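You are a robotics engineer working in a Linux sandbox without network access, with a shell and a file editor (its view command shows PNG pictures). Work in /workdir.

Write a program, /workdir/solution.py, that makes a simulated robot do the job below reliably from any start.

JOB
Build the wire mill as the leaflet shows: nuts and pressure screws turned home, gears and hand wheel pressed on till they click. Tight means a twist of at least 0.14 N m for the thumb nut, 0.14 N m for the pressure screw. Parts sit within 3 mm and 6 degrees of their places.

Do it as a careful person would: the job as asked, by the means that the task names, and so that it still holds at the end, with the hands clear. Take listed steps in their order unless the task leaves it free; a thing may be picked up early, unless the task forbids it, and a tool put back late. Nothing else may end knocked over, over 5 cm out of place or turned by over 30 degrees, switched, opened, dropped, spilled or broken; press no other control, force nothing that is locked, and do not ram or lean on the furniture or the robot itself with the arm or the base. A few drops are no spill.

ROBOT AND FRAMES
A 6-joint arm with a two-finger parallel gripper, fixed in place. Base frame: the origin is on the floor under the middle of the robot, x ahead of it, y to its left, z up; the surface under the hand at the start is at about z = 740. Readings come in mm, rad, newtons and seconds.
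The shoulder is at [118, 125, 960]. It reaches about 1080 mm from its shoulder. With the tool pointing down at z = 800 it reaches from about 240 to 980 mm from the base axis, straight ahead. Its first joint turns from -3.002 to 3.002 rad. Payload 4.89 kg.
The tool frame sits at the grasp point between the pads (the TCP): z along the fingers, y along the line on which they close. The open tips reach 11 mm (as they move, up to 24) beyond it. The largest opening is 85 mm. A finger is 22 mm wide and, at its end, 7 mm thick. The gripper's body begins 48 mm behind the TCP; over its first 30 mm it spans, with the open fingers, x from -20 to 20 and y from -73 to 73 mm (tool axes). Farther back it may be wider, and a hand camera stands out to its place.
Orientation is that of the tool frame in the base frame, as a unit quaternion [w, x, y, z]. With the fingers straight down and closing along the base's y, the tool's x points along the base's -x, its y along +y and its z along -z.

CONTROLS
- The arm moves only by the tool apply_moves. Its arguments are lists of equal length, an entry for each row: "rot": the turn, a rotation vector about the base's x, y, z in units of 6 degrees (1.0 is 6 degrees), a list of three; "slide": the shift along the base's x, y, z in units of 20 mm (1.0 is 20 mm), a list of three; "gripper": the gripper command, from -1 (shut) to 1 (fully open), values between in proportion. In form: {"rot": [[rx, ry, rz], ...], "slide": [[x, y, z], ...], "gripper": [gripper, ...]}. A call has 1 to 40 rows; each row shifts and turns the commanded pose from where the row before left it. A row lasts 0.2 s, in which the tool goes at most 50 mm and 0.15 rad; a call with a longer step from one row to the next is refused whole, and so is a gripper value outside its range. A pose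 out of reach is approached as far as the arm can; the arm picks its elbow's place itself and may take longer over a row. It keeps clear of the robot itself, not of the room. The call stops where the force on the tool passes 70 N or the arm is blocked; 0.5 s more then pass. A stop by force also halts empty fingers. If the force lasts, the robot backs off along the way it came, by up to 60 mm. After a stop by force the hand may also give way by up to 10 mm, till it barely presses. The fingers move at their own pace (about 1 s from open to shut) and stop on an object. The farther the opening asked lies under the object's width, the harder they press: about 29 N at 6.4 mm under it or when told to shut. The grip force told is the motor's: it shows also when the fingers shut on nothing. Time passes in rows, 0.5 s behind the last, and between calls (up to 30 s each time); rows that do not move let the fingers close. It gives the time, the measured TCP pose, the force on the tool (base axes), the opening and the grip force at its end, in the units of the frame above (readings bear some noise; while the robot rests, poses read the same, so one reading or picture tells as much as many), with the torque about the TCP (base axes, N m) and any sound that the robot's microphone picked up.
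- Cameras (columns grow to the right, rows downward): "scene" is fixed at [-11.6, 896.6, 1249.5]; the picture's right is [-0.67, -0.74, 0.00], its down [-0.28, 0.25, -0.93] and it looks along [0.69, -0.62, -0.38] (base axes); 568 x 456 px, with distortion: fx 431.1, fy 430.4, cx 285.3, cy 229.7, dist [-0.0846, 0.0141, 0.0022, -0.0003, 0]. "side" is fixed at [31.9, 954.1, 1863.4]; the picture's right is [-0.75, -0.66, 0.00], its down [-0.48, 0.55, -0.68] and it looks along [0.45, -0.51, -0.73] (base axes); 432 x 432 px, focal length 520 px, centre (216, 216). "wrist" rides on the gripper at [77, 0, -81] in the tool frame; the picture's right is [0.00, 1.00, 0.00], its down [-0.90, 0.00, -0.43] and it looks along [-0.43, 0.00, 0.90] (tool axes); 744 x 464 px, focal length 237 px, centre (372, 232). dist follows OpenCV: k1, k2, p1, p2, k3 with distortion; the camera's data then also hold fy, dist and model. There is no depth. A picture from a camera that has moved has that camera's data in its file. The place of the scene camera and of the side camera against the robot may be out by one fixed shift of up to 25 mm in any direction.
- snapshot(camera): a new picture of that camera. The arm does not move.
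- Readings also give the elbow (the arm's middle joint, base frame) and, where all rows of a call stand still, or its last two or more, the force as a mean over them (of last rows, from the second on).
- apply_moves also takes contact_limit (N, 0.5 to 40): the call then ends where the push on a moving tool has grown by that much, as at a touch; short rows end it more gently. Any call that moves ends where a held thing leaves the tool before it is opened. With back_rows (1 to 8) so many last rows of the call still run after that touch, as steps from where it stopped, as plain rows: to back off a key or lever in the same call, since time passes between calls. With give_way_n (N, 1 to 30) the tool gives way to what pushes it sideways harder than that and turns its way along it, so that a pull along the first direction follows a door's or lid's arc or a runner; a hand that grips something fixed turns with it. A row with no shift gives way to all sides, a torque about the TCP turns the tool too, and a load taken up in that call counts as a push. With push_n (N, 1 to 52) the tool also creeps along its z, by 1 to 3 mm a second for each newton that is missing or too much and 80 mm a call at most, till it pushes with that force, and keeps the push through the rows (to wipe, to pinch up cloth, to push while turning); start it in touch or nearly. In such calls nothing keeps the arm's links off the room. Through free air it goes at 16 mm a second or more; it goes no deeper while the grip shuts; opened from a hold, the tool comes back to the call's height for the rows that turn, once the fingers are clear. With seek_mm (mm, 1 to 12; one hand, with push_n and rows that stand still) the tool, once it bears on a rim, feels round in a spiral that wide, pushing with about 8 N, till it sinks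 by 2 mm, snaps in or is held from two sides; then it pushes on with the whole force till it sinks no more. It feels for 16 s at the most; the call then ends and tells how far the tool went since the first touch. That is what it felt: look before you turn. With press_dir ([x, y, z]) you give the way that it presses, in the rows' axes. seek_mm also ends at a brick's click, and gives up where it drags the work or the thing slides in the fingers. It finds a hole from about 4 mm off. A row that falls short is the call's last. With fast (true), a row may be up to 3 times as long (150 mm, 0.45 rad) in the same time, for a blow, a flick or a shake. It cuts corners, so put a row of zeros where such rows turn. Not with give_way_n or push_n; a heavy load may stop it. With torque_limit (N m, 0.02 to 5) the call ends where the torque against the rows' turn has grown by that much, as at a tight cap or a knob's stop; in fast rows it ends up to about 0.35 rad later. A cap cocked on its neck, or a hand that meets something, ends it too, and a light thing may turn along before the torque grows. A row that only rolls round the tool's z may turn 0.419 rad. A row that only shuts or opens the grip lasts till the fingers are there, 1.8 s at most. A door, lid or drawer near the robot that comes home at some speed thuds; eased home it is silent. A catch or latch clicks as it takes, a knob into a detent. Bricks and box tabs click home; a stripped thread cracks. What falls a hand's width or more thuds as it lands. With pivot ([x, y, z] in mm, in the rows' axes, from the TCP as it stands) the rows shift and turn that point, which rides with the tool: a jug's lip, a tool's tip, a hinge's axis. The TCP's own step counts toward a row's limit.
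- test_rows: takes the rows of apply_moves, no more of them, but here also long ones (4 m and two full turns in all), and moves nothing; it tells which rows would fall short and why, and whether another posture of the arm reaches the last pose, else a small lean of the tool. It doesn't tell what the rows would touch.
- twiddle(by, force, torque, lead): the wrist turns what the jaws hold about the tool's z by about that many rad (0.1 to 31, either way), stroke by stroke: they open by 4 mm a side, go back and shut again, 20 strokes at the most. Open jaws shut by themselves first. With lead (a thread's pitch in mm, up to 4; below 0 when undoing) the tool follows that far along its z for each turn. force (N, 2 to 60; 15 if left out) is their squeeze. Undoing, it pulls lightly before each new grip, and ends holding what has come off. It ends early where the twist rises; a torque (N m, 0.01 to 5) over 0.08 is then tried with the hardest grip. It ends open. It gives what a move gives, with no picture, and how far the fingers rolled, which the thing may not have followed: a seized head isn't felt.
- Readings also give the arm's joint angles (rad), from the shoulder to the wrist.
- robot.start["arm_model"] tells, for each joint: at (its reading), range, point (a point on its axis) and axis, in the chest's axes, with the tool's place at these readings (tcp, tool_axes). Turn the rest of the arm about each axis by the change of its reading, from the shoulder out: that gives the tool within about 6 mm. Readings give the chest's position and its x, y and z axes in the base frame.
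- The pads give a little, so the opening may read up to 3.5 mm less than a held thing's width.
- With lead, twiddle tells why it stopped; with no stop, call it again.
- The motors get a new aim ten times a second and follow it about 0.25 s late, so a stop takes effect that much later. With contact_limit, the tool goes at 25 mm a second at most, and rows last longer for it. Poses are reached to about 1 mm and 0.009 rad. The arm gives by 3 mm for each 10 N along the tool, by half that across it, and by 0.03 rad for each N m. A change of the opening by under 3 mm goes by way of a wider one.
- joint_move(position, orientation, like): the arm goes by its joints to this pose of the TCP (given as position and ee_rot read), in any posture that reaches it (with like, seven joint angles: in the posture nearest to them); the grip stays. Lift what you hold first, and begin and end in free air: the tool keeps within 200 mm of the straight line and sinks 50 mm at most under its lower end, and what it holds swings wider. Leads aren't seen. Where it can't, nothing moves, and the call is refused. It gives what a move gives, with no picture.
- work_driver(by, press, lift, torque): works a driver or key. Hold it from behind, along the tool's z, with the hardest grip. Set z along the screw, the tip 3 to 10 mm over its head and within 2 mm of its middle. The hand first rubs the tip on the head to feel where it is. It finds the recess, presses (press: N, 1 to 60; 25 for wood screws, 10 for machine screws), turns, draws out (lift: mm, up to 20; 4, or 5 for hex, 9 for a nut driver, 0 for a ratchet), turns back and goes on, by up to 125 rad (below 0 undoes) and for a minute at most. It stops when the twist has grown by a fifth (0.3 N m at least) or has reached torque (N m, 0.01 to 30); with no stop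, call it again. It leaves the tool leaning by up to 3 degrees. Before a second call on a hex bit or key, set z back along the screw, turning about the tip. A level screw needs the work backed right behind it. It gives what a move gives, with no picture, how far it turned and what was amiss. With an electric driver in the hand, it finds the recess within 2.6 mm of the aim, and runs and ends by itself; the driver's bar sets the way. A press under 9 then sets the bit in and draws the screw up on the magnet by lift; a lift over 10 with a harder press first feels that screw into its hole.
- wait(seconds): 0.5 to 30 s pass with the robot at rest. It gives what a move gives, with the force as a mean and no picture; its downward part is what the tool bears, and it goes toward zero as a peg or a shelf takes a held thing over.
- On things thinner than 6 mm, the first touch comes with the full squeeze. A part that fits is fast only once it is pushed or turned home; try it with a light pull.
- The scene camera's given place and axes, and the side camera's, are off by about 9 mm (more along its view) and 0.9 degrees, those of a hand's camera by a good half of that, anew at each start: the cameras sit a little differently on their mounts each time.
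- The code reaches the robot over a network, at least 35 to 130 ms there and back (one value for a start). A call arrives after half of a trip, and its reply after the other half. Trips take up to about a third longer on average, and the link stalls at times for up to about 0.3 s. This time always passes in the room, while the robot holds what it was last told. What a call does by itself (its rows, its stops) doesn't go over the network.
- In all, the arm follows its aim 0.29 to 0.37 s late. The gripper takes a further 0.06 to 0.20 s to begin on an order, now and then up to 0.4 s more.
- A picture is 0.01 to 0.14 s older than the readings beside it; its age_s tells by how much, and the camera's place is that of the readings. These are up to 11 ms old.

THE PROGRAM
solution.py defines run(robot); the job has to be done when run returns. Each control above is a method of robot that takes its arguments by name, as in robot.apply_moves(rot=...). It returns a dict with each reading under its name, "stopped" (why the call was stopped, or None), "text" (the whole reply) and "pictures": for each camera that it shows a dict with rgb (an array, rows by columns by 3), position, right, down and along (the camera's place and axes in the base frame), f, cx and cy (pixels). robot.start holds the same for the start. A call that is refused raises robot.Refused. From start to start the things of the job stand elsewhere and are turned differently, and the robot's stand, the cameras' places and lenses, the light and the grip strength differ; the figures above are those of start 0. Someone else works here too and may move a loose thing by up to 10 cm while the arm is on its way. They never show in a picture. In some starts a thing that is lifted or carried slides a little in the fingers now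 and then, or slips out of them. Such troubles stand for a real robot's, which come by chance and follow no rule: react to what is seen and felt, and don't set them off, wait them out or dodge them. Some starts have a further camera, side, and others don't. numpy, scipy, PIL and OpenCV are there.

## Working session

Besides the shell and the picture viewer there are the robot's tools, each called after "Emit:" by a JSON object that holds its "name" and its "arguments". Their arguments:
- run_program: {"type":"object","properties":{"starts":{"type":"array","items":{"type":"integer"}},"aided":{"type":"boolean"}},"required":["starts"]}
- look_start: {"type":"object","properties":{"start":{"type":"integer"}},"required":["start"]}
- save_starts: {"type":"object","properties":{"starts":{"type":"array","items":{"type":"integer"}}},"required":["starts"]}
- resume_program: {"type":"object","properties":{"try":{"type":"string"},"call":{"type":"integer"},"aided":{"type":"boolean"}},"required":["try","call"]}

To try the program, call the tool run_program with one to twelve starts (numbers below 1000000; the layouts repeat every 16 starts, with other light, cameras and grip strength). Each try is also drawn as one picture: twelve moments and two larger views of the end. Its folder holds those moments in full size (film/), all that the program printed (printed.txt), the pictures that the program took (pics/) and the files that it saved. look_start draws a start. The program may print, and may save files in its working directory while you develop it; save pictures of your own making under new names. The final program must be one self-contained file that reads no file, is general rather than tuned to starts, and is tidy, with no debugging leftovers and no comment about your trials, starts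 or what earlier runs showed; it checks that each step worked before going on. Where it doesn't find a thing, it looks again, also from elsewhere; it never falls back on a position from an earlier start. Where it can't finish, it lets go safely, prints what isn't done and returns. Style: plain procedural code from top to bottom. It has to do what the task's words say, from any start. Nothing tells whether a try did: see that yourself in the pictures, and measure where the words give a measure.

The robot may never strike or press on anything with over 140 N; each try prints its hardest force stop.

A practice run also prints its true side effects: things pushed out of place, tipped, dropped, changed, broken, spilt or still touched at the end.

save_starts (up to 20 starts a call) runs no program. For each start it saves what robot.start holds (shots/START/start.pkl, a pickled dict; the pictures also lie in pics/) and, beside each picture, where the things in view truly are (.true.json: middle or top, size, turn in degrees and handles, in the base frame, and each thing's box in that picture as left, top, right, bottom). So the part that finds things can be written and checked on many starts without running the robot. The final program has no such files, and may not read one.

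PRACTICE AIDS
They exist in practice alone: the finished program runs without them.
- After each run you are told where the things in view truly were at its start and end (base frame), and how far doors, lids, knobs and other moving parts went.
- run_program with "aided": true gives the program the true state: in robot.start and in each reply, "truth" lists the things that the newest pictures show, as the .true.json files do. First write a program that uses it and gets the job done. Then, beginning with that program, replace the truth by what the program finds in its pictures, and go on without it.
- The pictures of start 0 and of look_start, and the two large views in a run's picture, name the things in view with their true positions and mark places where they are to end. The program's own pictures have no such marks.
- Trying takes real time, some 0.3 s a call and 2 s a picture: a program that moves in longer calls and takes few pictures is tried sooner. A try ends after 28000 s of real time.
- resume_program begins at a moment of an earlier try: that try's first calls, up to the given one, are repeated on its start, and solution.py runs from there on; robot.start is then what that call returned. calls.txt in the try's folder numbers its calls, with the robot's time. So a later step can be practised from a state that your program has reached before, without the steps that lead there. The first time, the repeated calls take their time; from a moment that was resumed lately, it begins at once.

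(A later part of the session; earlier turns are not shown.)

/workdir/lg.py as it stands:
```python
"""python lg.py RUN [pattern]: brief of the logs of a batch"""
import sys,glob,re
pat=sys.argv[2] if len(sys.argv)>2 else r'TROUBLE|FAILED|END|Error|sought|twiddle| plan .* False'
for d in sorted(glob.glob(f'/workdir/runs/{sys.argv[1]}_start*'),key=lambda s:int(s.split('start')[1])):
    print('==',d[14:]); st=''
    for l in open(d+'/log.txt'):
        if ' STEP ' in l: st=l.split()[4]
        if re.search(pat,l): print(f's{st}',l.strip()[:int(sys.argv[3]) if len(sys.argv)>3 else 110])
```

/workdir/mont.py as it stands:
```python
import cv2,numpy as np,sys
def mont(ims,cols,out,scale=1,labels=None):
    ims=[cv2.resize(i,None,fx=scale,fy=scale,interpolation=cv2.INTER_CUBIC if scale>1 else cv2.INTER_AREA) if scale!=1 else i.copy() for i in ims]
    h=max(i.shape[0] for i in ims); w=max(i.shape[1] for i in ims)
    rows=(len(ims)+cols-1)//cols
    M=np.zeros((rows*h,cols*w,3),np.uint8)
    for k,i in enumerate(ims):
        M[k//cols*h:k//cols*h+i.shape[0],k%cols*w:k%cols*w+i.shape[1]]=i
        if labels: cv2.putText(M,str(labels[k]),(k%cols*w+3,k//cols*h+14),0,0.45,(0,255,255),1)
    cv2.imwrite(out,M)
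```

Emit:
{"name": "run_program", "arguments": {"starts": [16,17,18,19,20,21,22,24,25,26,30,31], "aided": true}}

```text
start 16: the program ran to its end; ended at 1129 s after 567 calls; force stops 0; side effects: none; picture: runs/016_start16/film.png
truly, at the start (base frame, mm): bronze bearing middle [564.0, 223.0, 756.0], turned 124.0 degrees; bronze bearing middle [883.0, 219.0, 757.0], turned -81.0 degrees; red spring block middle [688.0, 196.0, 768.0], turned -138.0 degrees; red spring block middle [784.0, -50.0, 756.0], turned -91.0 degrees; black pressure block middle [745.0, 216.0, 763.0], turned -60.0 degrees; black pressure block middle [890.0, 94.0, 758.0], turned 96.0 degrees; grooved roll middle [626.0, 607.0, 772.0], turned 0.0 degrees; plain roll middle [696.0, 618.0, 772.0], turned 0.0 degrees; top plate middle [833.0, 680.0, 777.0], turned 131.0 degrees; brass pinion middle [599.0, -51.0, 759.0], turned -136.0 degrees; black steel gear middle [621.0, 65.0, 767.0], turned 0.0 degrees; white nylon gear middle [621.0, 5.0, 767.0], turned 0.0 degrees; hand wheel middle [708.0, 114.0, 788.0], turned 180.0 degrees; thumb nut middle [677.0, 423.0, 759.0], turned 120.0 degrees; pressure screw middle [854.0, 153.0, 775.0], turned 122.0 degrees; thumb nut middle [563.0, 359.0, 751.0], turned -90.0 degrees
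truly, at the end (base frame, mm): bronze bearing middle [771.0, 393.0, 794.0], turned 90.0 degrees; bronze bearing middle [771.0, 308.0, 794.0], turned -89.0 degrees; red spring block middle [771.0, 393.0, 819.0], turned -90.0 degrees; red spring block middle [771.0, 308.0, 819.0], turned -90.0 degrees; black pressure block middle [771.0, 393.0, 847.0], turned -90.0 degrees; black pressure block middle [771.0, 308.0, 847.0], turned 90.0 degrees; grooved roll middle [771.0, 333.0, 803.0], turned 0.0 degrees; plain roll middle [771.0, 344.0, 836.0], turned 0.0 degrees; top plate middle [771.0, 351.0, 888.0], turned 90.0 degrees; brass pinion middle [771.0, 351.0, 914.0], turned -90.0 degrees; black steel gear middle [771.0, 289.0, 803.0], turned 0.0 degrees; white nylon gear middle [770.0, 289.0, 836.0], turned 0.0 degrees; hand wheel middle [771.0, 256.0, 803.0], turned 179.0 degrees; thumb nut middle [792.0, 392.0, 880.0], turned 106.0 degrees; pressure screw middle [771.0, 393.0, 882.0], turned 128.0 degrees; thumb nut middle [750.0, 308.0, 880.0], turned 163.0 degrees

start 17: the program ran to its end; ended at 1111 s after 558 calls; force stops 0; side effects: none; picture: runs/016_start17/film.png
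truly, at the start (base frame, mm): bronze bearing middle [628.0, 355.0, 760.0], turned -127.0 degrees; bronze bearing middle [521.0, 416.0, 759.0], turned 116.0 degrees; red spring block middle [500.0, 239.0, 756.0], turned 124.0 degrees; red spring block middle [778.0, 251.0, 768.0], turned 115.0 degrees; black pressure block middle [600.0, 297.0, 763.0], turned -11.0 degrees; black pressure block middle [661.0, 243.0, 763.0], turned 76.0 degrees; grooved roll middle [576.0, 657.0, 772.0], turned 0.0 degrees; plain roll middle [646.0, 667.0, 772.0], turned 0.0 degrees; top plate middle [745.0, 710.0, 777.0], turned -126.0 degrees; brass pinion middle [722.0, 52.0, 771.0], turned -32.0 degrees; black steel gear middle [571.0, 115.0, 767.0], turned 0.0 degrees; white nylon gear middle [571.0, 55.0, 767.0], turned 0.0 degrees; hand wheel middle [658.0, 163.0, 788.0], turned 180.0 degrees; thumb nut middle [498.0, 627.0, 747.0], turned 60.0 degrees; pressure screw middle [817.0, 153.0, 775.0], turned 99.0 degrees; thumb nut middle [806.0, 340.0, 759.0], turned 82.0 degrees
truly, at the end (base frame, mm): bronze bearing middle [721.0, 442.0, 794.0], turned -90.0 degrees; bronze bearing middle [721.0, 358.0, 794.0], turned 90.0 degrees; red spring block middle [721.0, 442.0, 819.0], turned 90.0 degrees; red spring block middle [721.0, 358.0, 819.0], turned 90.0 degrees; black pressure block middle [721.0, 442.0, 847.0], turned -90.0 degrees; black pressure block middle [721.0, 358.0, 847.0], turned 90.0 degrees; grooved roll middle [721.0, 383.0, 803.0], turned 0.0 degrees; plain roll middle [721.0, 393.0, 836.0], turned 0.0 degrees; top plate middle [721.0, 400.0, 888.0], turned -90.0 degrees; brass pinion middle [721.0, 400.0, 914.0], turned -90.0 degrees; black steel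 gear middle [721.0, 339.0, 803.0], turned -180.0 degrees; white nylon gear middle [721.0, 339.0, 836.0], turned 0.0 degrees; hand wheel middle [721.0, 305.0, 803.0], turned 179.0 degrees; thumb nut middle [742.0, 442.0, 880.0], turned 47.0 degrees; pressure screw middle [721.0, 358.0, 882.0], turned 106.0 degrees; thumb nut middle [700.0, 358.0, 880.0], turned 70.0 degrees

start 18: the program ran to its end; ended at 950 s after 489 calls; force stops 0; side effects: none; picture: runs/016_start18/film.png
truly, at the start (base frame, mm): bronze bearing middle [451.0, 511.0, 748.0], turned -162.0 degrees; bronze bearing middle [735.0, 176.0, 760.0], turned -74.0 degrees; red spring block middle [598.0, 199.0, 768.0], turned -125.0 degrees; red spring block middle [686.0, -72.0, 756.0], turned 177.0 degrees; black pressure block middle [455.0, 79.0, 751.0], turned -36.0 degrees; black pressure block middle [657.0, 246.0, 763.0], turned -56.0 degrees; grooved roll middle [526.0, 607.0, 772.0], turned 0.0 degrees; plain roll middle [596.0, 618.0, 772.0], turned 0.0 degrees; top plate middle [733.0, 615.0, 777.0], turned -131.0 degrees; brass pinion middle [493.0, 201.0, 771.0], turned 169.0 degrees; black steel gear middle [521.0, 65.0, 767.0], turned 0.0 degrees; white nylon gear middle [521.0, 5.0, 767.0], turned 0.0 degrees; hand wheel middle [608.0, 114.0, 788.0], turned 180.0 degrees; thumb nut middle [584.0, 402.0, 759.0], turned -114.0 degrees; pressure screw middle [763.0, 4.0, 775.0], turned -53.0 degrees; thumb nut middle [735.0, 509.0, 759.0], turned 71.0 degrees
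truly, at the end (base frame, mm): bronze bearing middle [671.0, 308.0, 794.0], turned -90.0 degrees; bronze bearing middle [670.0, 393.0, 794.0], turned -90.0 degrees; red spring block middle [671.0, 308.0, 819.0], turned -90.0 degrees; red spring block middle [671.0, 393.0, 819.0], turned 90.0 degrees; black pressure block middle [671.0, 308.0, 847.0], turned -90.0 degrees; black pressure block middle [670.0, 393.0, 847.0], turned -90.0 degrees; grooved roll middle [671.0, 333.0, 803.0], turned 0.0 degrees; plain roll middle [671.0, 344.0, 836.0], turned 0.0 degrees; top plate middle [670.0, 350.0, 888.0], turned -90.0 degrees; brass pinion middle [671.0, 350.0, 914.0], turned 90.0 degrees; black steel gear middle [671.0, 289.0, 803.0], turned 0.0 degrees; white nylon gear middle [671.0, 289.0, 836.0], turned 0.0 degrees; hand wheel middle [671.0, 256.0, 803.0], turned 180.0 degrees; thumb nut middle [650.0, 308.0, 880.0], turned -113.0 degrees; pressure screw middle [670.0, 308.0, 882.0], turned -49.0 degrees; thumb nut middle [692.0, 392.0, 880.0], turned 69.0 degrees

start 19: the program ran to its end; ended at 1022 s after 525 calls; force stops 0; side effects: none; picture: runs/016_start19/film.png
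truly, at the start (base frame, mm): bronze bearing middle [502.0, 501.0, 748.0], turned 131.0 degrees; bronze bearing middle [502.0, 452.0, 748.0], turned -99.0 degrees; red spring block middle [757.0, 567.0, 768.0], turned -121.0 degrees; red spring block middle [729.0, 166.0, 768.0], turned 80.0 degrees; black pressure block middle [509.0, 283.0, 758.0], turned 79.0 degrees; black pressure block middle [543.0, 145.0, 763.0], turned 154.0 degrees; grooved roll middle [576.0, 607.0, 772.0], turned 0.0 degrees; plain roll middle [646.0, 618.0, 772.0], turned 0.0 degrees; top plate middle [772.0, 702.0, 777.0], turned 57.0 degrees; brass pinion middle [819.0, -49.0, 759.0], turned 102.0 degrees; black steel gear middle [571.0, 65.0, 767.0], turned 0.0 degrees; white nylon gear middle [571.0, 5.0, 767.0], turned 0.0 degrees; hand wheel middle [658.0, 113.0, 788.0], turned 180.0 degrees; thumb nut middle [504.0, 399.0, 747.0], turned 177.0 degrees; pressure screw middle [613.0, 350.0, 775.0], turned 49.0 degrees; thumb nut middle [655.0, 227.0, 759.0], turned -12.0 degrees
truly, at the end (base frame, mm): bronze bearing middle [721.0, 307.0, 794.0], turned 90.0 degrees; bronze bearing middle [721.0, 392.0, 794.0], turned -90.0 degrees; red spring block middle [721.0, 392.0, 819.0], turned -90.0 degrees; red spring block middle [721.0, 308.0, 819.0], turned 90.0 degrees; black pressure block middle [721.0, 308.0, 847.0], turned 90.0 degrees; black pressure block middle [721.0, 392.0, 847.0], turned 90.0 degrees; grooved roll middle [721.0, 333.0, 803.0], turned 0.0 degrees; plain roll middle [721.0, 343.0, 836.0], turned 0.0 degrees; top plate middle [721.0, 350.0, 888.0], turned 90.0 degrees; brass pinion middle [721.0, 351.0, 914.0], turned 89.0 degrees; black steel gear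 middle [721.0, 289.0, 803.0], turned 0.0 degrees; white nylon gear middle [721.0, 289.0, 836.0], turned 0.0 degrees; hand wheel middle [722.0, 255.0, 803.0], turned 179.0 degrees; thumb nut middle [700.0, 308.0, 880.0], turned 178.0 degrees; pressure screw middle [721.0, 308.0, 882.0], turned 19.0 degrees; thumb nut middle [742.0, 392.0, 880.0], turned -18.0 degrees

start 20: the program ran to its end; ended at 1066 s after 526 calls; force stops 0; side effects: none; picture: runs/016_start20/film.png
truly, at the start (base frame, mm): bronze bearing middle [563.0, 632.0, 756.0], turned 117.0 degrees; bronze bearing middle [566.0, 295.0, 756.0], turned 97.0 degrees; red spring block middle [556.0, 336.0, 762.0], turned -90.0 degrees; red spring block middle [542.0, 377.0, 751.0], turned -166.0 degrees; black pressure block middle [633.0, 413.0, 763.0], turned 100.0 degrees; black pressure block middle [621.0, -54.0, 751.0], turned -47.0 degrees; grooved roll middle [626.0, 607.0, 772.0], turned 0.0 degrees; plain roll middle [696.0, 617.0, 772.0], turned 0.0 degrees; top plate middle [785.0, 602.0, 777.0], turned -64.0 degrees; brass pinion middle [706.0, -82.0, 753.0], turned -45.0 degrees; black steel gear middle [621.0, 65.0, 767.0], turned 0.0 degrees; white nylon gear middle [621.0, 5.0, 767.0], turned 0.0 degrees; hand wheel middle [708.0, 113.0, 788.0], turned 180.0 degrees; thumb nut middle [710.0, 486.0, 759.0], turned -37.0 degrees; pressure screw middle [851.0, 88.0, 775.0], turned -108.0 degrees; thumb nut middle [682.0, 346.0, 759.0], turned -14.0 degrees
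truly, at the end (base frame, mm): bronze bearing middle [771.0, 392.0, 794.0], turned 90.0 degrees; bronze bearing middle [771.0, 308.0, 794.0], turned 90.0 degrees; red spring block middle [772.0, 392.0, 819.0], turned -90.0 degrees; red spring block middle [771.0, 308.0, 819.0], turned 90.0 degrees; black pressure block middle [771.0, 392.0, 847.0], turned 90.0 degrees; black pressure block middle [771.0, 308.0, 847.0], turned -90.0 degrees; grooved roll middle [771.0, 333.0, 803.0], turned 0.0 degrees; plain roll middle [771.0, 343.0, 836.0], turned 1.0 degrees; top plate middle [771.0, 350.0, 888.0], turned -90.0 degrees; brass pinion middle [772.0, 350.0, 914.0], turned 90.0 degrees; black steel gear middle [772.0, 289.0, 803.0], turned 0.0 degrees; white nylon gear middle [771.0, 289.0, 835.0], turned 1.0 degrees; hand wheel middle [772.0, 255.0, 803.0], turned 180.0 degrees; thumb nut middle [792.0, 392.0, 880.0], turned -42.0 degrees; pressure screw middle [771.0, 308.0, 882.0], turned -107.0 degrees; thumb nut middle [750.0, 308.0, 880.0], turned -18.0 degrees

start 21: the program ran to its end; ended at 1010 s after 493 calls; force stops 0; side effects: none; picture: runs/016_start21/film.png
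truly, at the start (base frame, mm): bronze bearing middle [586.0, 327.0, 760.0], turned 64.0 degrees; bronze bearing middle [505.0, 458.0, 760.0], turned -9.0 degrees; red spring block middle [402.0, 647.0, 756.0], turned -89.0 degrees; red spring block middle [389.0, 473.0, 751.0], turned 148.0 degrees; black pressure block middle [417.0, 231.0, 758.0], turned 63.0 degrees; black pressure block middle [407.0, 84.0, 757.0], turned -106.0 degrees; grooved roll middle [476.0, 707.0, 772.0], turned 0.0 degrees; plain roll middle [546.0, 717.0, 772.0], turned 0.0 degrees; top plate middle [706.0, 744.0, 777.0], turned 132.0 degrees; brass pinion middle [509.0, 278.0, 771.0], turned -109.0 degrees; black steel gear middle [471.0, 165.0, 767.0], turned 0.0 degrees; white nylon gear middle [471.0, 105.0, 767.0], turned 0.0 degrees; hand wheel middle [558.0, 213.0, 788.0], turned 180.0 degrees; thumb nut middle [655.0, 568.0, 759.0], turned -4.0 degrees; pressure screw middle [591.0, 96.0, 775.0], turned -113.0 degrees; thumb nut middle [530.0, 528.0, 759.0], turned -85.0 degrees
truly, at the end (base frame, mm): bronze bearing middle [620.0, 408.0, 794.0], turned 90.0 degrees; bronze bearing middle [620.0, 492.0, 794.0], turned -90.0 degrees; red spring block middle [620.0, 492.0, 819.0], turned -90.0 degrees; red spring block middle [620.0, 408.0, 819.0], turned -90.0 degrees; black pressure block middle [620.0, 492.0, 847.0], turned 90.0 degrees; black pressure block middle [620.0, 408.0, 847.0], turned -90.0 degrees; grooved roll middle [620.0, 433.0, 803.0], turned 0.0 degrees; plain roll middle [620.0, 443.0, 836.0], turned 0.0 degrees; top plate middle [621.0, 450.0, 888.0], turned 90.0 degrees; brass pinion middle [621.0, 450.0, 914.0], turned -90.0 degrees; black steel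 gear middle [620.0, 389.0, 803.0], turned 0.0 degrees; white nylon gear middle [620.0, 389.0, 836.0], turned 0.0 degrees; hand wheel middle [621.0, 355.0, 803.0], turned 180.0 degrees; thumb nut middle [600.0, 408.0, 880.0], turned -9.0 degrees; pressure screw middle [621.0, 408.0, 882.0], turned -107.0 degrees; thumb nut middle [641.0, 492.0, 880.0], turned -92.0 degrees

start 22: the program ran to its end; ended at 1000 s after 500 calls; force stops 0; side effects: none; picture: runs/016_start22/film.png
truly, at the start (base frame, mm): bronze bearing middle [617.0, 224.0, 760.0], turned -127.0 degrees; bronze bearing middle [454.0, 530.0, 748.0], turned -123.0 degrees; red spring block middle [438.0, 233.0, 751.0], turned 92.0 degrees; red spring block middle [703.0, 191.0, 768.0], turned -2.0 degrees; black pressure block middle [737.0, 525.0, 763.0], turned -106.0 degrees; black pressure block middle [443.0, 165.0, 751.0], turned 37.0 degrees; grooved roll middle [526.0, 607.0, 772.0], turned 0.0 degrees; plain roll middle [596.0, 618.0, 772.0], turned 0.0 degrees; top plate middle [741.0, 692.0, 777.0], turned -3.0 degrees; brass pinion middle [613.0, -22.0, 771.0], turned 55.0 degrees; black steel gear middle [521.0, 65.0, 767.0], turned 0.0 degrees; white nylon gear middle [521.0, 5.0, 767.0], turned 0.0 degrees; hand wheel middle [608.0, 113.0, 788.0], turned 180.0 degrees; thumb nut middle [663.0, 563.0, 759.0], turned -131.0 degrees; pressure screw middle [710.0, -82.0, 763.0], turned -116.0 degrees; thumb nut middle [584.0, 523.0, 759.0], turned 60.0 degrees
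truly, at the end (base frame, mm): bronze bearing middle [671.0, 308.0, 794.0], turned -90.0 degrees; bronze bearing middle [671.0, 393.0, 794.0], turned -90.0 degrees; red spring block middle [671.0, 308.0, 819.0], turned -90.0 degrees; red spring block middle [671.0, 393.0, 819.0], turned -90.0 degrees; black pressure block middle [671.0, 393.0, 847.0], turned -90.0 degrees; black pressure block middle [671.0, 308.0, 847.0], turned -90.0 degrees; grooved roll middle [671.0, 333.0, 803.0], turned 0.0 degrees; plain roll middle [671.0, 344.0, 836.0], turned 1.0 degrees; top plate middle [671.0, 350.0, 888.0], turned -90.0 degrees; brass pinion middle [670.0, 350.0, 914.0], turned 90.0 degrees; black steel gear middle [671.0, 289.0, 803.0], turned 0.0 degrees; white nylon gear middle [671.0, 289.0, 835.0], turned 1.0 degrees; hand wheel middle [672.0, 256.0, 803.0], turned 180.0 degrees; thumb nut middle [692.0, 392.0, 880.0], turned -128.0 degrees; pressure screw middle [671.0, 308.0, 882.0], turned -114.0 degrees; thumb nut middle [650.0, 308.0, 880.0], turned 59.0 degrees

start 24: the program ran to its end; ended at 1117 s after 595 calls; force stops 0; side effects: none; picture: runs/016_start24/film.png
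truly, at the start (base frame, mm): bronze bearing middle [697.0, 601.0, 760.0], turned -79.0 degrees; bronze bearing middle [533.0, 164.0, 760.0], turned -33.0 degrees; red spring block middle [717.0, 499.0, 768.0], turned -61.0 degrees; red spring block middle [613.0, 213.0, 768.0], turned 46.0 degrees; black pressure block middle [647.0, 449.0, 763.0], turned 158.0 degrees; black pressure block middle [490.0, 538.0, 751.0], turned 10.0 degrees; grooved roll middle [576.0, 607.0, 772.0], turned 0.0 degrees; plain roll middle [646.0, 618.0, 772.0], turned 0.0 degrees; top plate middle [761.0, 605.0, 777.0], turned -90.0 degrees; brass pinion middle [617.0, -82.0, 759.0], turned 36.0 degrees; black steel gear middle [571.0, 65.0, 767.0], turned 0.0 degrees; white nylon gear middle [571.0, 5.0, 767.0], turned 0.0 degrees; hand wheel middle [658.0, 114.0, 788.0], turned 180.0 degrees; thumb nut middle [494.0, 353.0, 747.0], turned -86.0 degrees; pressure screw middle [820.0, -16.0, 775.0], turned 14.0 degrees; thumb nut middle [802.0, 690.0, 759.0], turned -105.0 degrees
truly, at the end (base frame, mm): bronze bearing middle [721.0, 393.0, 794.0], turned -90.0 degrees; bronze bearing middle [721.0, 308.0, 794.0], turned -90.0 degrees; red spring block middle [721.0, 308.0, 819.0], turned -90.0 degrees; red spring block middle [721.0, 393.0, 819.0], turned 90.0 degrees; black pressure block middle [721.0, 309.0, 847.0], turned 90.0 degrees; black pressure block middle [721.0, 393.0, 847.0], turned 90.0 degrees; grooved roll middle [721.0, 333.0, 803.0], turned 0.0 degrees; plain roll middle [721.0, 344.0, 836.0], turned 0.0 degrees; top plate middle [720.0, 350.0, 888.0], turned -90.0 degrees; brass pinion middle [720.0, 350.0, 914.0], turned 90.0 degrees; black steel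 gear middle [721.0, 289.0, 803.0], turned 0.0 degrees; white nylon gear middle [721.0, 289.0, 836.0], turned 180.0 degrees; hand wheel middle [721.0, 256.0, 803.0], turned 180.0 degrees; thumb nut middle [742.0, 392.0, 880.0], turned -82.0 degrees; pressure screw middle [720.0, 392.0, 882.0], turned 17.0 degrees; thumb nut middle [700.0, 308.0, 880.0], turned -119.0 degrees
F pressure screw

start 25: the program ran to its end; ended at 1089 s after 545 calls; force stops 0; side effects: none; picture: runs/016_start25/film.png
truly, at the start (base frame, mm): bronze bearing middle [532.0, 737.0, 748.0], turned -39.0 degrees; bronze bearing middle [762.0, 454.0, 760.0], turned -56.0 degrees; red spring block middle [698.0, 180.0, 768.0], turned 8.0 degrees; red spring block middle [406.0, 368.0, 757.0], turned 97.0 degrees; black pressure block middle [515.0, 467.0, 763.0], turned -133.0 degrees; black pressure block middle [748.0, 281.0, 763.0], turned 158.0 degrees; grooved roll middle [367.0, 518.0, 772.0], turned 45.0 degrees; plain roll middle [409.0, 575.0, 772.0], turned 45.0 degrees; top plate middle [499.0, 648.0, 777.0], turned -45.0 degrees; brass pinion middle [919.0, 98.0, 753.0], turned -94.0 degrees; black steel gear middle [747.0, 132.0, 767.0], turned 45.0 degrees; white nylon gear middle [789.0, 89.0, 767.0], turned 45.0 degrees; hand wheel middle [774.0, 227.0, 788.0], turned -135.0 degrees; thumb nut middle [645.0, 618.0, 751.0], turned -28.0 degrees; pressure screw middle [833.0, 49.0, 763.0], turned -178.0 degrees; thumb nut middle [431.0, 704.0, 759.0], turned 124.0 degrees
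truly, at the end (base frame, mm): bronze bearing middle [621.0, 469.0, 794.0], turned -45.0 degrees; bronze bearing middle [680.0, 409.0, 794.0], turned -45.0 degrees; red spring block middle [621.0, 469.0, 819.0], turned -45.0 degrees; red spring block middle [681.0, 409.0, 819.0], turned 135.0 degrees; black pressure block middle [621.0, 469.0, 847.0], turned -45.0 degrees; black pressure block middle [680.0, 409.0, 847.0], turned 135.0 degrees; grooved roll middle [663.0, 426.0, 803.0], turned 45.0 degrees; plain roll middle [656.0, 434.0, 836.0], turned 46.0 degrees; top plate middle [651.0, 439.0, 888.0], turned -45.0 degrees; brass pinion middle [651.0, 439.0, 914.0], turned 135.0 degrees; black steel gear middle [694.0, 395.0, 803.0], turned 45.0 degrees; white nylon gear middle [695.0, 395.0, 835.0], turned 46.0 degrees; hand wheel middle [718.0, 372.0, 803.0], turned -135.0 degrees; thumb nut middle [666.0, 394.0, 880.0], turned -31.0 degrees; pressure screw middle [681.0, 410.0, 882.0], turned -166.0 degrees; thumb nut middle [636.0, 483.0, 880.0], turned 119.0 degrees

start 26: the program ran to its end; ended at 1021 s after 543 calls; force stops 0; side effects: none; picture: runs/016_start26/film.png
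truly, at the start (base frame, mm): bronze bearing middle [558.0, 281.0, 760.0], turned -157.0 degrees; bronze bearing middle [502.0, 386.0, 751.0], turned 157.0 degrees; red spring block middle [760.0, 457.0, 768.0], turned -38.0 degrees; red spring block middle [505.0, 453.0, 756.0], turned -123.0 degrees; black pressure block middle [638.0, 446.0, 763.0], turned -96.0 degrees; black pressure block middle [781.0, 255.0, 763.0], turned -85.0 degrees; grooved roll middle [576.0, 607.0, 772.0], turned 0.0 degrees; plain roll middle [646.0, 618.0, 772.0], turned 0.0 degrees; top plate middle [805.0, 644.0, 777.0], turned 73.0 degrees; brass pinion middle [516.0, -50.0, 759.0], turned -67.0 degrees; black steel gear middle [571.0, 65.0, 767.0], turned 0.0 degrees; white nylon gear middle [571.0, 5.0, 767.0], turned 0.0 degrees; hand wheel middle [658.0, 114.0, 788.0], turned 180.0 degrees; thumb nut middle [511.0, 657.0, 751.0], turned 91.0 degrees; pressure screw middle [847.0, -37.0, 763.0], turned 10.0 degrees; thumb nut middle [763.0, 548.0, 759.0], turned 95.0 degrees
truly, at the end (base frame, mm): bronze bearing middle [721.0, 393.0, 794.0], turned -90.0 degrees; bronze bearing middle [721.0, 308.0, 794.0], turned -90.0 degrees; red spring block middle [722.0, 309.0, 819.0], turned -90.0 degrees; red spring block middle [721.0, 393.0, 819.0], turned -90.0 degrees; black pressure block middle [721.0, 393.0, 847.0], turned -90.0 degrees; black pressure block middle [721.0, 309.0, 847.0], turned -90.0 degrees; grooved roll middle [721.0, 334.0, 803.0], turned 0.0 degrees; plain roll middle [721.0, 344.0, 836.0], turned 0.0 degrees; top plate middle [721.0, 350.0, 888.0], turned 90.0 degrees; brass pinion middle [720.0, 351.0, 914.0], turned -90.0 degrees; black steel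 gear middle [722.0, 289.0, 803.0], turned -180.0 degrees; white nylon gear middle [721.0, 289.0, 836.0], turned 0.0 degrees; hand wheel middle [722.0, 256.0, 803.0], turned -180.0 degrees; thumb nut middle [700.0, 309.0, 880.0], turned 11.0 degrees; pressure screw middle [720.0, 392.0, 882.0], turned 11.0 degrees; thumb nut middle [742.0, 393.0, 880.0], turned 86.0 degrees

start 30: the program ran to its end; ended at 994 s after 498 calls; force stops 0; side effects: none; picture: runs/016_start30/film.png
truly, at the start (base frame, mm): bronze bearing middle [640.0, 249.0, 760.0], turned -134.0 degrees; bronze bearing middle [620.0, 43.0, 760.0], turned -8.0 degrees; red spring block middle [774.0, 539.0, 768.0], turned 142.0 degrees; red spring block middle [709.0, 236.0, 768.0], turned 78.0 degrees; black pressure block middle [483.0, 228.0, 763.0], turned -179.0 degrees; black pressure block middle [773.0, 180.0, 763.0], turned 119.0 degrees; grooved roll middle [526.0, 607.0, 772.0], turned 0.0 degrees; plain roll middle [596.0, 617.0, 772.0], turned 0.0 degrees; top plate middle [692.0, 639.0, 777.0], turned 61.0 degrees; brass pinion middle [450.0, 144.0, 759.0], turned -166.0 degrees; black steel gear middle [521.0, 65.0, 767.0], turned 0.0 degrees; white nylon gear middle [521.0, 5.0, 767.0], turned 0.0 degrees; hand wheel middle [608.0, 113.0, 788.0], turned 180.0 degrees; thumb nut middle [589.0, 502.0, 759.0], turned 80.0 degrees; pressure screw middle [537.0, 336.0, 775.0], turned -178.0 degrees; thumb nut middle [580.0, 226.0, 759.0], turned 105.0 degrees
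truly, at the end (base frame, mm): bronze bearing middle [671.0, 308.0, 794.0], turned -90.0 degrees; bronze bearing middle [671.0, 393.0, 794.0], turned -90.0 degrees; red spring block middle [671.0, 393.0, 819.0], turned 90.0 degrees; red spring block middle [671.0, 309.0, 819.0], turned 90.0 degrees; black pressure block middle [671.0, 393.0, 847.0], turned -90.0 degrees; black pressure block middle [671.0, 309.0, 847.0], turned 90.0 degrees; grooved roll middle [671.0, 334.0, 803.0], turned 0.0 degrees; plain roll middle [671.0, 344.0, 836.0], turned 0.0 degrees; top plate middle [671.0, 350.0, 888.0], turned 90.0 degrees; brass pinion middle [671.0, 350.0, 914.0], turned -90.0 degrees; black steel gear middle [671.0, 289.0, 803.0], turned 0.0 degrees; white nylon gear middle [671.0, 289.0, 836.0], turned 0.0 degrees; hand wheel middle [672.0, 256.0, 803.0], turned 179.0 degrees; thumb nut middle [692.0, 393.0, 880.0], turned 68.0 degrees; pressure screw middle [671.0, 392.0, 882.0], turned 124.0 degrees; thumb nut middle [650.0, 309.0, 880.0], turned 96.0 degrees

start 31: the program ran to its end; ended at 1215 s after 633 calls; force stops 0; side effects: none; picture: runs/016_start31/film.png
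truly, at the start (base frame, mm): bronze bearing middle [668.0, 591.0, 760.0], turned -155.0 degrees; bronze bearing middle [753.0, 552.0, 760.0], turned -101.0 degrees; red spring block middle [638.0, 845.0, 751.0], turned 117.0 degrees; red spring block middle [792.0, 281.0, 768.0], turned -90.0 degrees; black pressure block middle [587.0, 221.0, 763.0], turned 55.0 degrees; black pressure block middle [720.0, 149.0, 763.0], turned 110.0 degrees; grooved roll middle [576.0, 707.0, 772.0], turned 0.0 degrees; plain roll middle [646.0, 718.0, 772.0], turned 0.0 degrees; top plate middle [733.0, 744.0, 777.0], turned -54.0 degrees; brass pinion middle [825.0, 38.0, 753.0], turned -34.0 degrees; black steel gear middle [571.0, 165.0, 767.0], turned 0.0 degrees; white nylon gear middle [571.0, 105.0, 767.0], turned 0.0 degrees; hand wheel middle [658.0, 214.0, 788.0], turned 180.0 degrees; thumb nut middle [635.0, 455.0, 759.0], turned -35.0 degrees; pressure screw middle [517.0, 228.0, 763.0], turned 69.0 degrees; thumb nut middle [647.0, 289.0, 759.0], turned 8.0 degrees
truly, at the end (base frame, mm): bronze bearing middle [721.0, 492.0, 794.0], turned -90.0 degrees; bronze bearing middle [721.0, 408.0, 794.0], turned -90.0 degrees; red spring block middle [721.0, 408.0, 819.0], turned 90.0 degrees; red spring block middle [721.0, 492.0, 819.0], turned -90.0 degrees; black pressure block middle [721.0, 408.0, 847.0], turned 90.0 degrees; black pressure block middle [721.0, 492.0, 847.0], turned 90.0 degrees; grooved roll middle [721.0, 433.0, 803.0], turned 0.0 degrees; plain roll middle [721.0, 443.0, 836.0], turned 1.0 degrees; top plate middle [721.0, 449.0, 888.0], turned -90.0 degrees; brass pinion middle [721.0, 450.0, 914.0], turned 90.0 degrees; black steel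 gear middle [721.0, 389.0, 803.0], turned 0.0 degrees; white nylon gear middle [721.0, 389.0, 835.0], turned 1.0 degrees; hand wheel middle [721.0, 355.0, 803.0], turned 180.0 degrees; thumb nut middle [700.0, 408.0, 880.0], turned -40.0 degrees; pressure screw middle [721.0, 491.0, 882.0], turned 74.0 degrees; thumb nut middle [742.0, 492.0, 880.0], turned 0.0 degrees
F pressure screw
```

```bash
cd /workdir
python lg.py 016 'TROUBLE|FAILED|Error|bumped|seated .* [23] \[' 150; grep -v '^ *cpu' runs/016_start24/log.txt | sed -n '/STEP 14/,/STEP 16/p' | grep -v ' there \|^   ' | cut -c1-170 | awk '!/stroke/ || /stroke (0|1|2|1[4-9]|2[0-9]) /' | head -70
```

```text
== 016_start16
s1 137.0 #64 p24 TROUBLE the bearing slipped out of the fingers
s1 157.2 #76 p29 seated bearing 3 [0.31,0.31] 0.00 [-0.25,-0.6,-0.92] 0.43
== 016_start17
s1 112.4 #55 p20 TROUBLE the bearing slipped out of the fingers
s8 342.8 #200 p45 TROUBLE the top plate slipped out of the fingers
s12 651.7 #340 p60 TROUBLE the black gear slipped out of the fingers
== 016_start18
== 016_start19
s7 297.4 #171 p38 TROUBLE the black block slipped out of the fingers
== 016_start20
== 016_start21
== 016_start22
== 016_start24
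s11 608.6 #309 p52 TROUBLE the white gear slipped out of the fingers
s14 777.0 #412 p66 TROUBLE the pressure screw slipped out of the fingers
s15 1010.5 #527 p90 TROUBLE there is no way to grasp the pressure screw
s15 1072.8 #570 p111 TROUBLE there is no way to grasp the pressure screw
s15 1086.3 #577 p114 TROUBLE there is no way to grasp the pressure screw
s15 1086.3 #577 p114 FAILED there is no way to grasp the pressure screw
== 016_start25
== 016_start26
s12 658.4 #354 p60 TROUBLE the black gear slipped out of the fingers
== 016_start30
== 016_start31
s15 1051.8 #543 p113 TROUBLE there is no way to grasp the pressure screw
s15 1071.9 #550 p116 TROUBLE there is no way to grasp the pressure screw
s15 1132.2 #591 p136 TROUBLE there is no way to grasp the pressure screw
s15 1132.2 #591 p136 FAILED there is no way to grasp the pressure screw
 757.9 #403 p65 STEP 14 pressure screw
 757.9 #403 p65 plan pressure screw True 50 68 0.91 0.00 0.00 0.00 <[-90.0,-130.0,40.2] z[-0.0,0.0,1.0] x[1.0,-0.0,0.0]>
 767.1 #405 p66 confirm pressure screw 0.36 [0.36] 0.98 2.59 False <[-92.3,-128.9,40.2] z[-0.0,0.0,1.0] x[1.0,0.0,0.0]>
 774.9 #411 p66 gripped pressure screw 50 50.70 [0.51,0.44,0.06]
 777.0 #412 p66 TROUBLE the pressure screw slipped out of the fingers
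 835.9 #456 p87 find pressure screw 0.10 0 0.48 <[24.4,1.9,144.1] z[0.95,-0.03,0.32] x[-0.08,0.93,0.35]>
 835.9 #456 p87 find pressure screw 0.08 0 0.40 <[23.5,-5.0,144.9] z[0.9,0.04,0.43] x[0.23,0.79,-0.56]>
 835.9 #456 p87 find pressure screw 0.08 0 0.39 <[77.6,-5.4,124.6] z[0.99,-0.0,0.16] x[-0.06,0.92,0.38]>
 835.9 #456 p87 find pressure screw 0.07 0 0.36 <[7.9,14.4,137.3] z[0.37,0.53,0.76] x[-0.91,0.36,0.19]>
 835.9 #456 p87 find pressure screw 0.30 0 0.36 <[-30.8,0.0,102.3] z[-0.78,-0.01,-0.63] x[-0.6,-0.29,0.75]>
 835.9 #456 p87 find pressure screw 0.09 1.52 0.35 <[25.1,-41.8,142.3] z[0.93,0.0,0.36] x[0.23,0.77,-0.6]>
 835.9 #456 p87 find pressure screw 0.03 1.52 0.34 <[-1.1,-3.4,126.2] z[-0.22,0.95,0.22] x[-0.3,-0.28,0.91]>
 835.9 #456 p87 find pressure screw 0.16 1.52 0.33 <[48.6,29.1,27.4] z[1.0,-0.0,-0.0] x[0.0,0.99,-0.15]>
 835.9 #456 p87 find pressure screw 0.29 1.52 0.32 <[48.7,23.6,45.4] z[1.0,-0.0,-0.02] x[-0.01,0.94,-0.35]>
 835.9 #456 p87 plan pressure screw True 50 68 1.19 0.00 0.00 0.00 <[99.2,-366.4,40.2] z[0.0,-0.0,1.0] x[1.0,0.01,-0.0]>
 859.8 #458 p88 confirm pressure screw 0.31 [0.32] 0.79 0.07 False <[99.2,-366.3,40.2] z[0.0,-0.0,1.0] x[1.0,0.01,-0.0]>
 865.9 #462 p88 gripped pressure screw 50 50.90 [-0.13,-0.42,0.06]
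 871.2 #465 p89 inhand pressure screw [0.34,0.26,0.2,0.23,0.34] [0.08,0.31,-0.42,-0.55,0.04,0.08] True <[0.6,41.1,171.6] z[-0.0,0.01,1.0] x[1.0,0.0,0.0]>
 878.0 #471 p89 entered True 5.39 [0.1,-0.8,-0.1]
 882.2 #472 p89 sought -0.21 [-1.5,0.2,4.7]
 898.5 #480 p89 stroke 0 0.33 51.00 8.00 [-6.0,-1.5,-0.5] [-0.05 0.01 0.04] -59.64 None
 904.0 #482 p89 stroke 1 0.67 50.90 5.80 [-3.8,-0.3,1.4] [0.02 0.09 0.01] -60.47 None
 908.9 #484 p89 stroke 2 1.00 50.30 5.70 [-3.3,-1.6,-0.0] [-0.03 0.00 0.06] -59.75 None
 974.8 #512 p89 stroke 14 5.01 50.70 5.40 [-3.6,1.2,0.4] [-0.03 0.04 0.00] -60.11 None
 980.8 #515 p89 stroke 15 5.34 50.60 6.30 [5.5,-2.5,0.1] [0.03 0.01 0.07] -59.89 None
 986.9 #518 p89 stroke 16 5.67 50.70 5.70 [1.1,-0.2,-0.4] [0.00 -0.01 0.00] -59.75 None
 991.8 #520 p89 stroke 17 5.96 50.80 6.20 [-0.0,-0.3,0.4] [-0.08 -0.01 -0.13] -42.99 stopped in row 7: the torque grew by the amount asked; the commanded pose is now the 
1008.8 #525 p89 twiddle 0.22 the twist at the wrist rose to the torque asked for
1010.5 #527 p90 seated pressure screw 1 [0.35,0.35] 0.82 [-0.61,-0.84,0.25] 0.21
1010.5 #527 p90 STEP 15 pressure screw
1072.8 #570 p111 find pressure screw 0.36 0 0.44 <[-31.2,-3.8,87.5] z[-0.93,-0.04,-0.36] x[0.33,0.34,-0.88]>
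1086.3 #577 p114 STEP 16 pinion
```

```bash
cd /workdir && grep -v '^ *cpu' runs/016_start24/log.txt | sed -n '/^ 777.0/,/^ 835.9/p' | cut -c1-150 | head -30;  grep -v '^ *cpu' runs/016_start31/log.txt | grep 'screw' | grep -v stroke | cut -c1-150 | head -40; python - <<'EOF'
import glob,cv2
from mont import mont
ims=[]
for run,ns in(('016_start24',(66,67,68,69)),('016_start31',(6,7,14,15))):
    fs=sorted(glob.glob(f'/workdir/runs/{run}/pics/*_wrist.png'),key=lambda f:int(f.split('/')[-1].split('_')[0]))
    ims+=[cv2.imread(fs[n])[::-1,::-1].copy() for n in ns]
mont(ims,2,'tmp/m.png')
EOF
```

```text
 777.0 #412 p66 TROUBLE the pressure screw slipped out of the fingers
 815.4 #446 p82 there pressure screw 3 0.53 0.91 0.31 624.83
 815.4 #446 p82 there pinion 3 0.71 0.86 0.43 1012.98
 835.9 #456 p87 find pressure screw 0.10 0 0.48 <[24.4,1.9,144.1] z[0.95,-0.03,0.32] x[-0.08,0.93,0.35]>
  44.9 #30 p15 find pressure screw 0.40 0 0.87 <[-70.0,-412.3,28.2] z[-0.0,0.0,1.0] x[-0.17,-0.99,-0.0]>
  44.9 #30 p15 find pressure screw 0.37 0 0.83 <[-204.1,-222.4,28.2] z[-0.0,0.0,1.0] x[1.0,0.01,0.0]>
 409.7 #223 p49 there pressure screw 1 0.45 0.75 0.57 396.82
 621.4 #302 p55 there pressure screw 1 0.39 0.75 0.36 152.20
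 621.4 #302 p55 there pressure screw 1 0.49 0.98 0.78 451.06
 690.0 #349 p59 there pressure screw 1 0.47 0.86 1.00 396.35
 711.8 #365 p60 STEP 14 pressure screw
 711.8 #365 p60 plan pressure screw True 50 68 0.92 0.00 0.00 0.00 <[-204.1,-222.4,28.2] z[-0.0,0.0,1.0] x[1.0,0.01,0.0]>
 720.0 #367 p61 confirm pressure screw 0.35 [0.37] 1.00 0.94 False <[-204.1,-221.4,28.2] z[-0.0,0.0,1.0] x[1.0,0.01,0.0]>
 727.4 #372 p61 gripped pressure screw 50 50.50 [0.1,0.36,0.17]
 732.3 #375 p62 inhand pressure screw [0.17,0.31,0.32,0.21,0.32] [-0.1,0.7,-3.1,0.6,-0.0,-0.3] False <[1.4,42.2,171.5] z[-0.0,-0.02,1.0] x[1.0,-0.01,0
 851.1 #426 p63 seated pressure screw 1 [0.36,0.36] 0.86 [-0.18,-0.24,-0.09] 0.22
 851.1 #426 p63 STEP 15 pressure screw
 851.1 #426 p63 plan pressure screw True 50 68 0.95 0.00 0.00 0.00 <[-70.0,-412.3,28.2] z[-0.0,0.0,1.0] x[-0.17,-0.99,-0.0]>
 859.6 #428 p64 confirm pressure screw 0.00 [0.0] 0.11 1.53 False <[-70.0,-410.8,28.2] z[-0.0,0.0,1.0] x[-0.17,-0.99,-0.0]>
 867.0 #434 p67 find pressure screw 0.25 0 0.84 <[-33.1,-499.6,-8.7] z[0.01,-0.01,-1.0] x[-0.26,-0.97,0.01]>
 867.0 #434 p67 plan pressure screw False 50 68 2.22 0.00 0.89 0.00 <[-33.1,-499.6,-8.7] z[0.01,-0.01,-1.0] x[-0.26,-0.97,0.01]>
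 872.1 #436 p68 confirm pressure screw 0.30 [0.29] 0.99 0.33 False <[-32.9,-499.9,-8.7] z[0.01,-0.01,-1.0] x[-0.26,-0.96,0.01]>
 878.5 #440 p68 gripped pressure screw 50 51.10 [-0.28,0.47,-0.12]
 883.4 #443 p69 inhand pressure screw [0.39,0.31,0.28,0.33,0.39] [-0.3,-0.02,0.29,0.25,0.24,-0.14] True <[-100.6,-130.8,27.2] z[-0.0,0.01,-1.0] x[0.73
 890.6 #447 p69 plan pressure screw False 50 68 3.62 0.00 45.00 45.86 <[-100.0,-130.0,6.4] z[-0.0,0.0,-1.0] x[0.74,-0.68,-0.0]>
 897.0 #449 p70 confirm pressure screw 0.31 [0.31] 0.85 0.72 False <[-100.3,-130.6,6.4] z[-0.0,0.0,-1.0] x[0.74,-0.68,-0.0]>
 902.3 #452 p70 gripped pressure screw 50 50.90 [0.06,0.24,0.28]
 907.9 #455 p71 inhand pressure screw [0.21,0.24,0.23,0.2,0.19] [0.0,-0.4,-0.3,1.0,0.2,-0.2] True <[-119.3,-100.1,46.7] z[0.17,-0.99,-0.02] x[0.17,0.0
 914.8 #459 p71 plan pressure screw True 50 68 2.83 0.00 60.00 30.00 <[-120.0,-100.0,27.0] z[0.17,-0.98,0.0] x[0.98,0.17,-0.0]>
 920.6 #461 p72 confirm pressure screw 0.31 [0.36] 0.30 2.31 False <[-119.7,-102.3,27.0] z[0.17,-0.98,0.0] x[0.98,0.17,-0.0]>
 930.8 #467 p75 find pressure screw 0.19 0 0.36 <[-120.0,-102.4,27.2] z[0.18,-0.98,-0.0] x[0.98,0.18,0.04]>
 939.2 #473 p78 find pressure screw 0.19 0 0.31 <[-120.0,-102.7,27.3] z[0.17,-0.98,-0.0] x[0.26,0.05,0.97]>
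 939.2 #473 p78 find pressure screw 0.19 0 0.26 <[-120.0,-102.7,27.3] z[0.17,-0.98,-0.0] x[0.26,0.05,0.97]>
 982.8 #501 p92 find pressure screw 0.11 0 0.43 <[19.8,-4.0,153.5] z[0.9,0.01,0.44] x[0.28,0.77,-0.57]>
 982.8 #501 p92 find pressure screw 0.11 0 0.39 <[19.8,-4.0,153.4] z[0.9,0.0,0.45] x[0.27,0.78,-0.56]>
 982.8 #501 p92 find pressure screw 0.06 0 0.38 <[22.2,-22.9,145.5] z[0.92,0.07,0.39] x[0.2,0.78,-0.6]>
 982.8 #501 p92 find pressure screw 0.44 0 0.37 <[-41.3,3.0,99.5] z[-0.81,0.02,-0.59] x[-0.56,-0.36,0.75]>
 982.8 #501 p92 plan pressure screw False 50 60 2.00 0.00 6.11 30.00 <[-41.3,3.0,99.5] z[-0.81,0.02,-0.59] x[-0.02,-1.0,0.0]>
 994.3 #503 p93 confirm pressure screw 0.31 [0.47] 1.00 1.67 False <[-42.7,3.6,99.5] z[-0.81,0.01,-0.59] x[-0.02,-1.0,0.0]>
1051.8 #543 p113 find pressure screw 0.10 0 0.47 <[20.0,-1.3,152.4] z[0.91,0.03,0.41] x[0.17,0.88,-0.45]>
1051.8 #543 p113 find pressure screw 0.10 0 0.37 <[20.2,-4.1,153.3] z[0.91,0.01,0.42] x[0.27,0.74,-0.62]>
1051.8 #543 p113 find pressure screw 0.18 0 0.36 <[47.2,-1.8,31.3] z[1.0,0.01,-0.02] x[-0.01,0.95,-0.31]>
1051.8 #543 p113 find pressure screw 0.11 0 0.36 <[20.1,-1.2,152.7] z[0.91,0.02,0.41] x[0.23,0.8,-0.55]>
1051.8 #543 p113 find pressure screw 0.37 0 0.34 <[-29.5,2.6,81.3] z[-0.77,0.03,-0.63] x[-0.61,-0.3,0.73]>
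```

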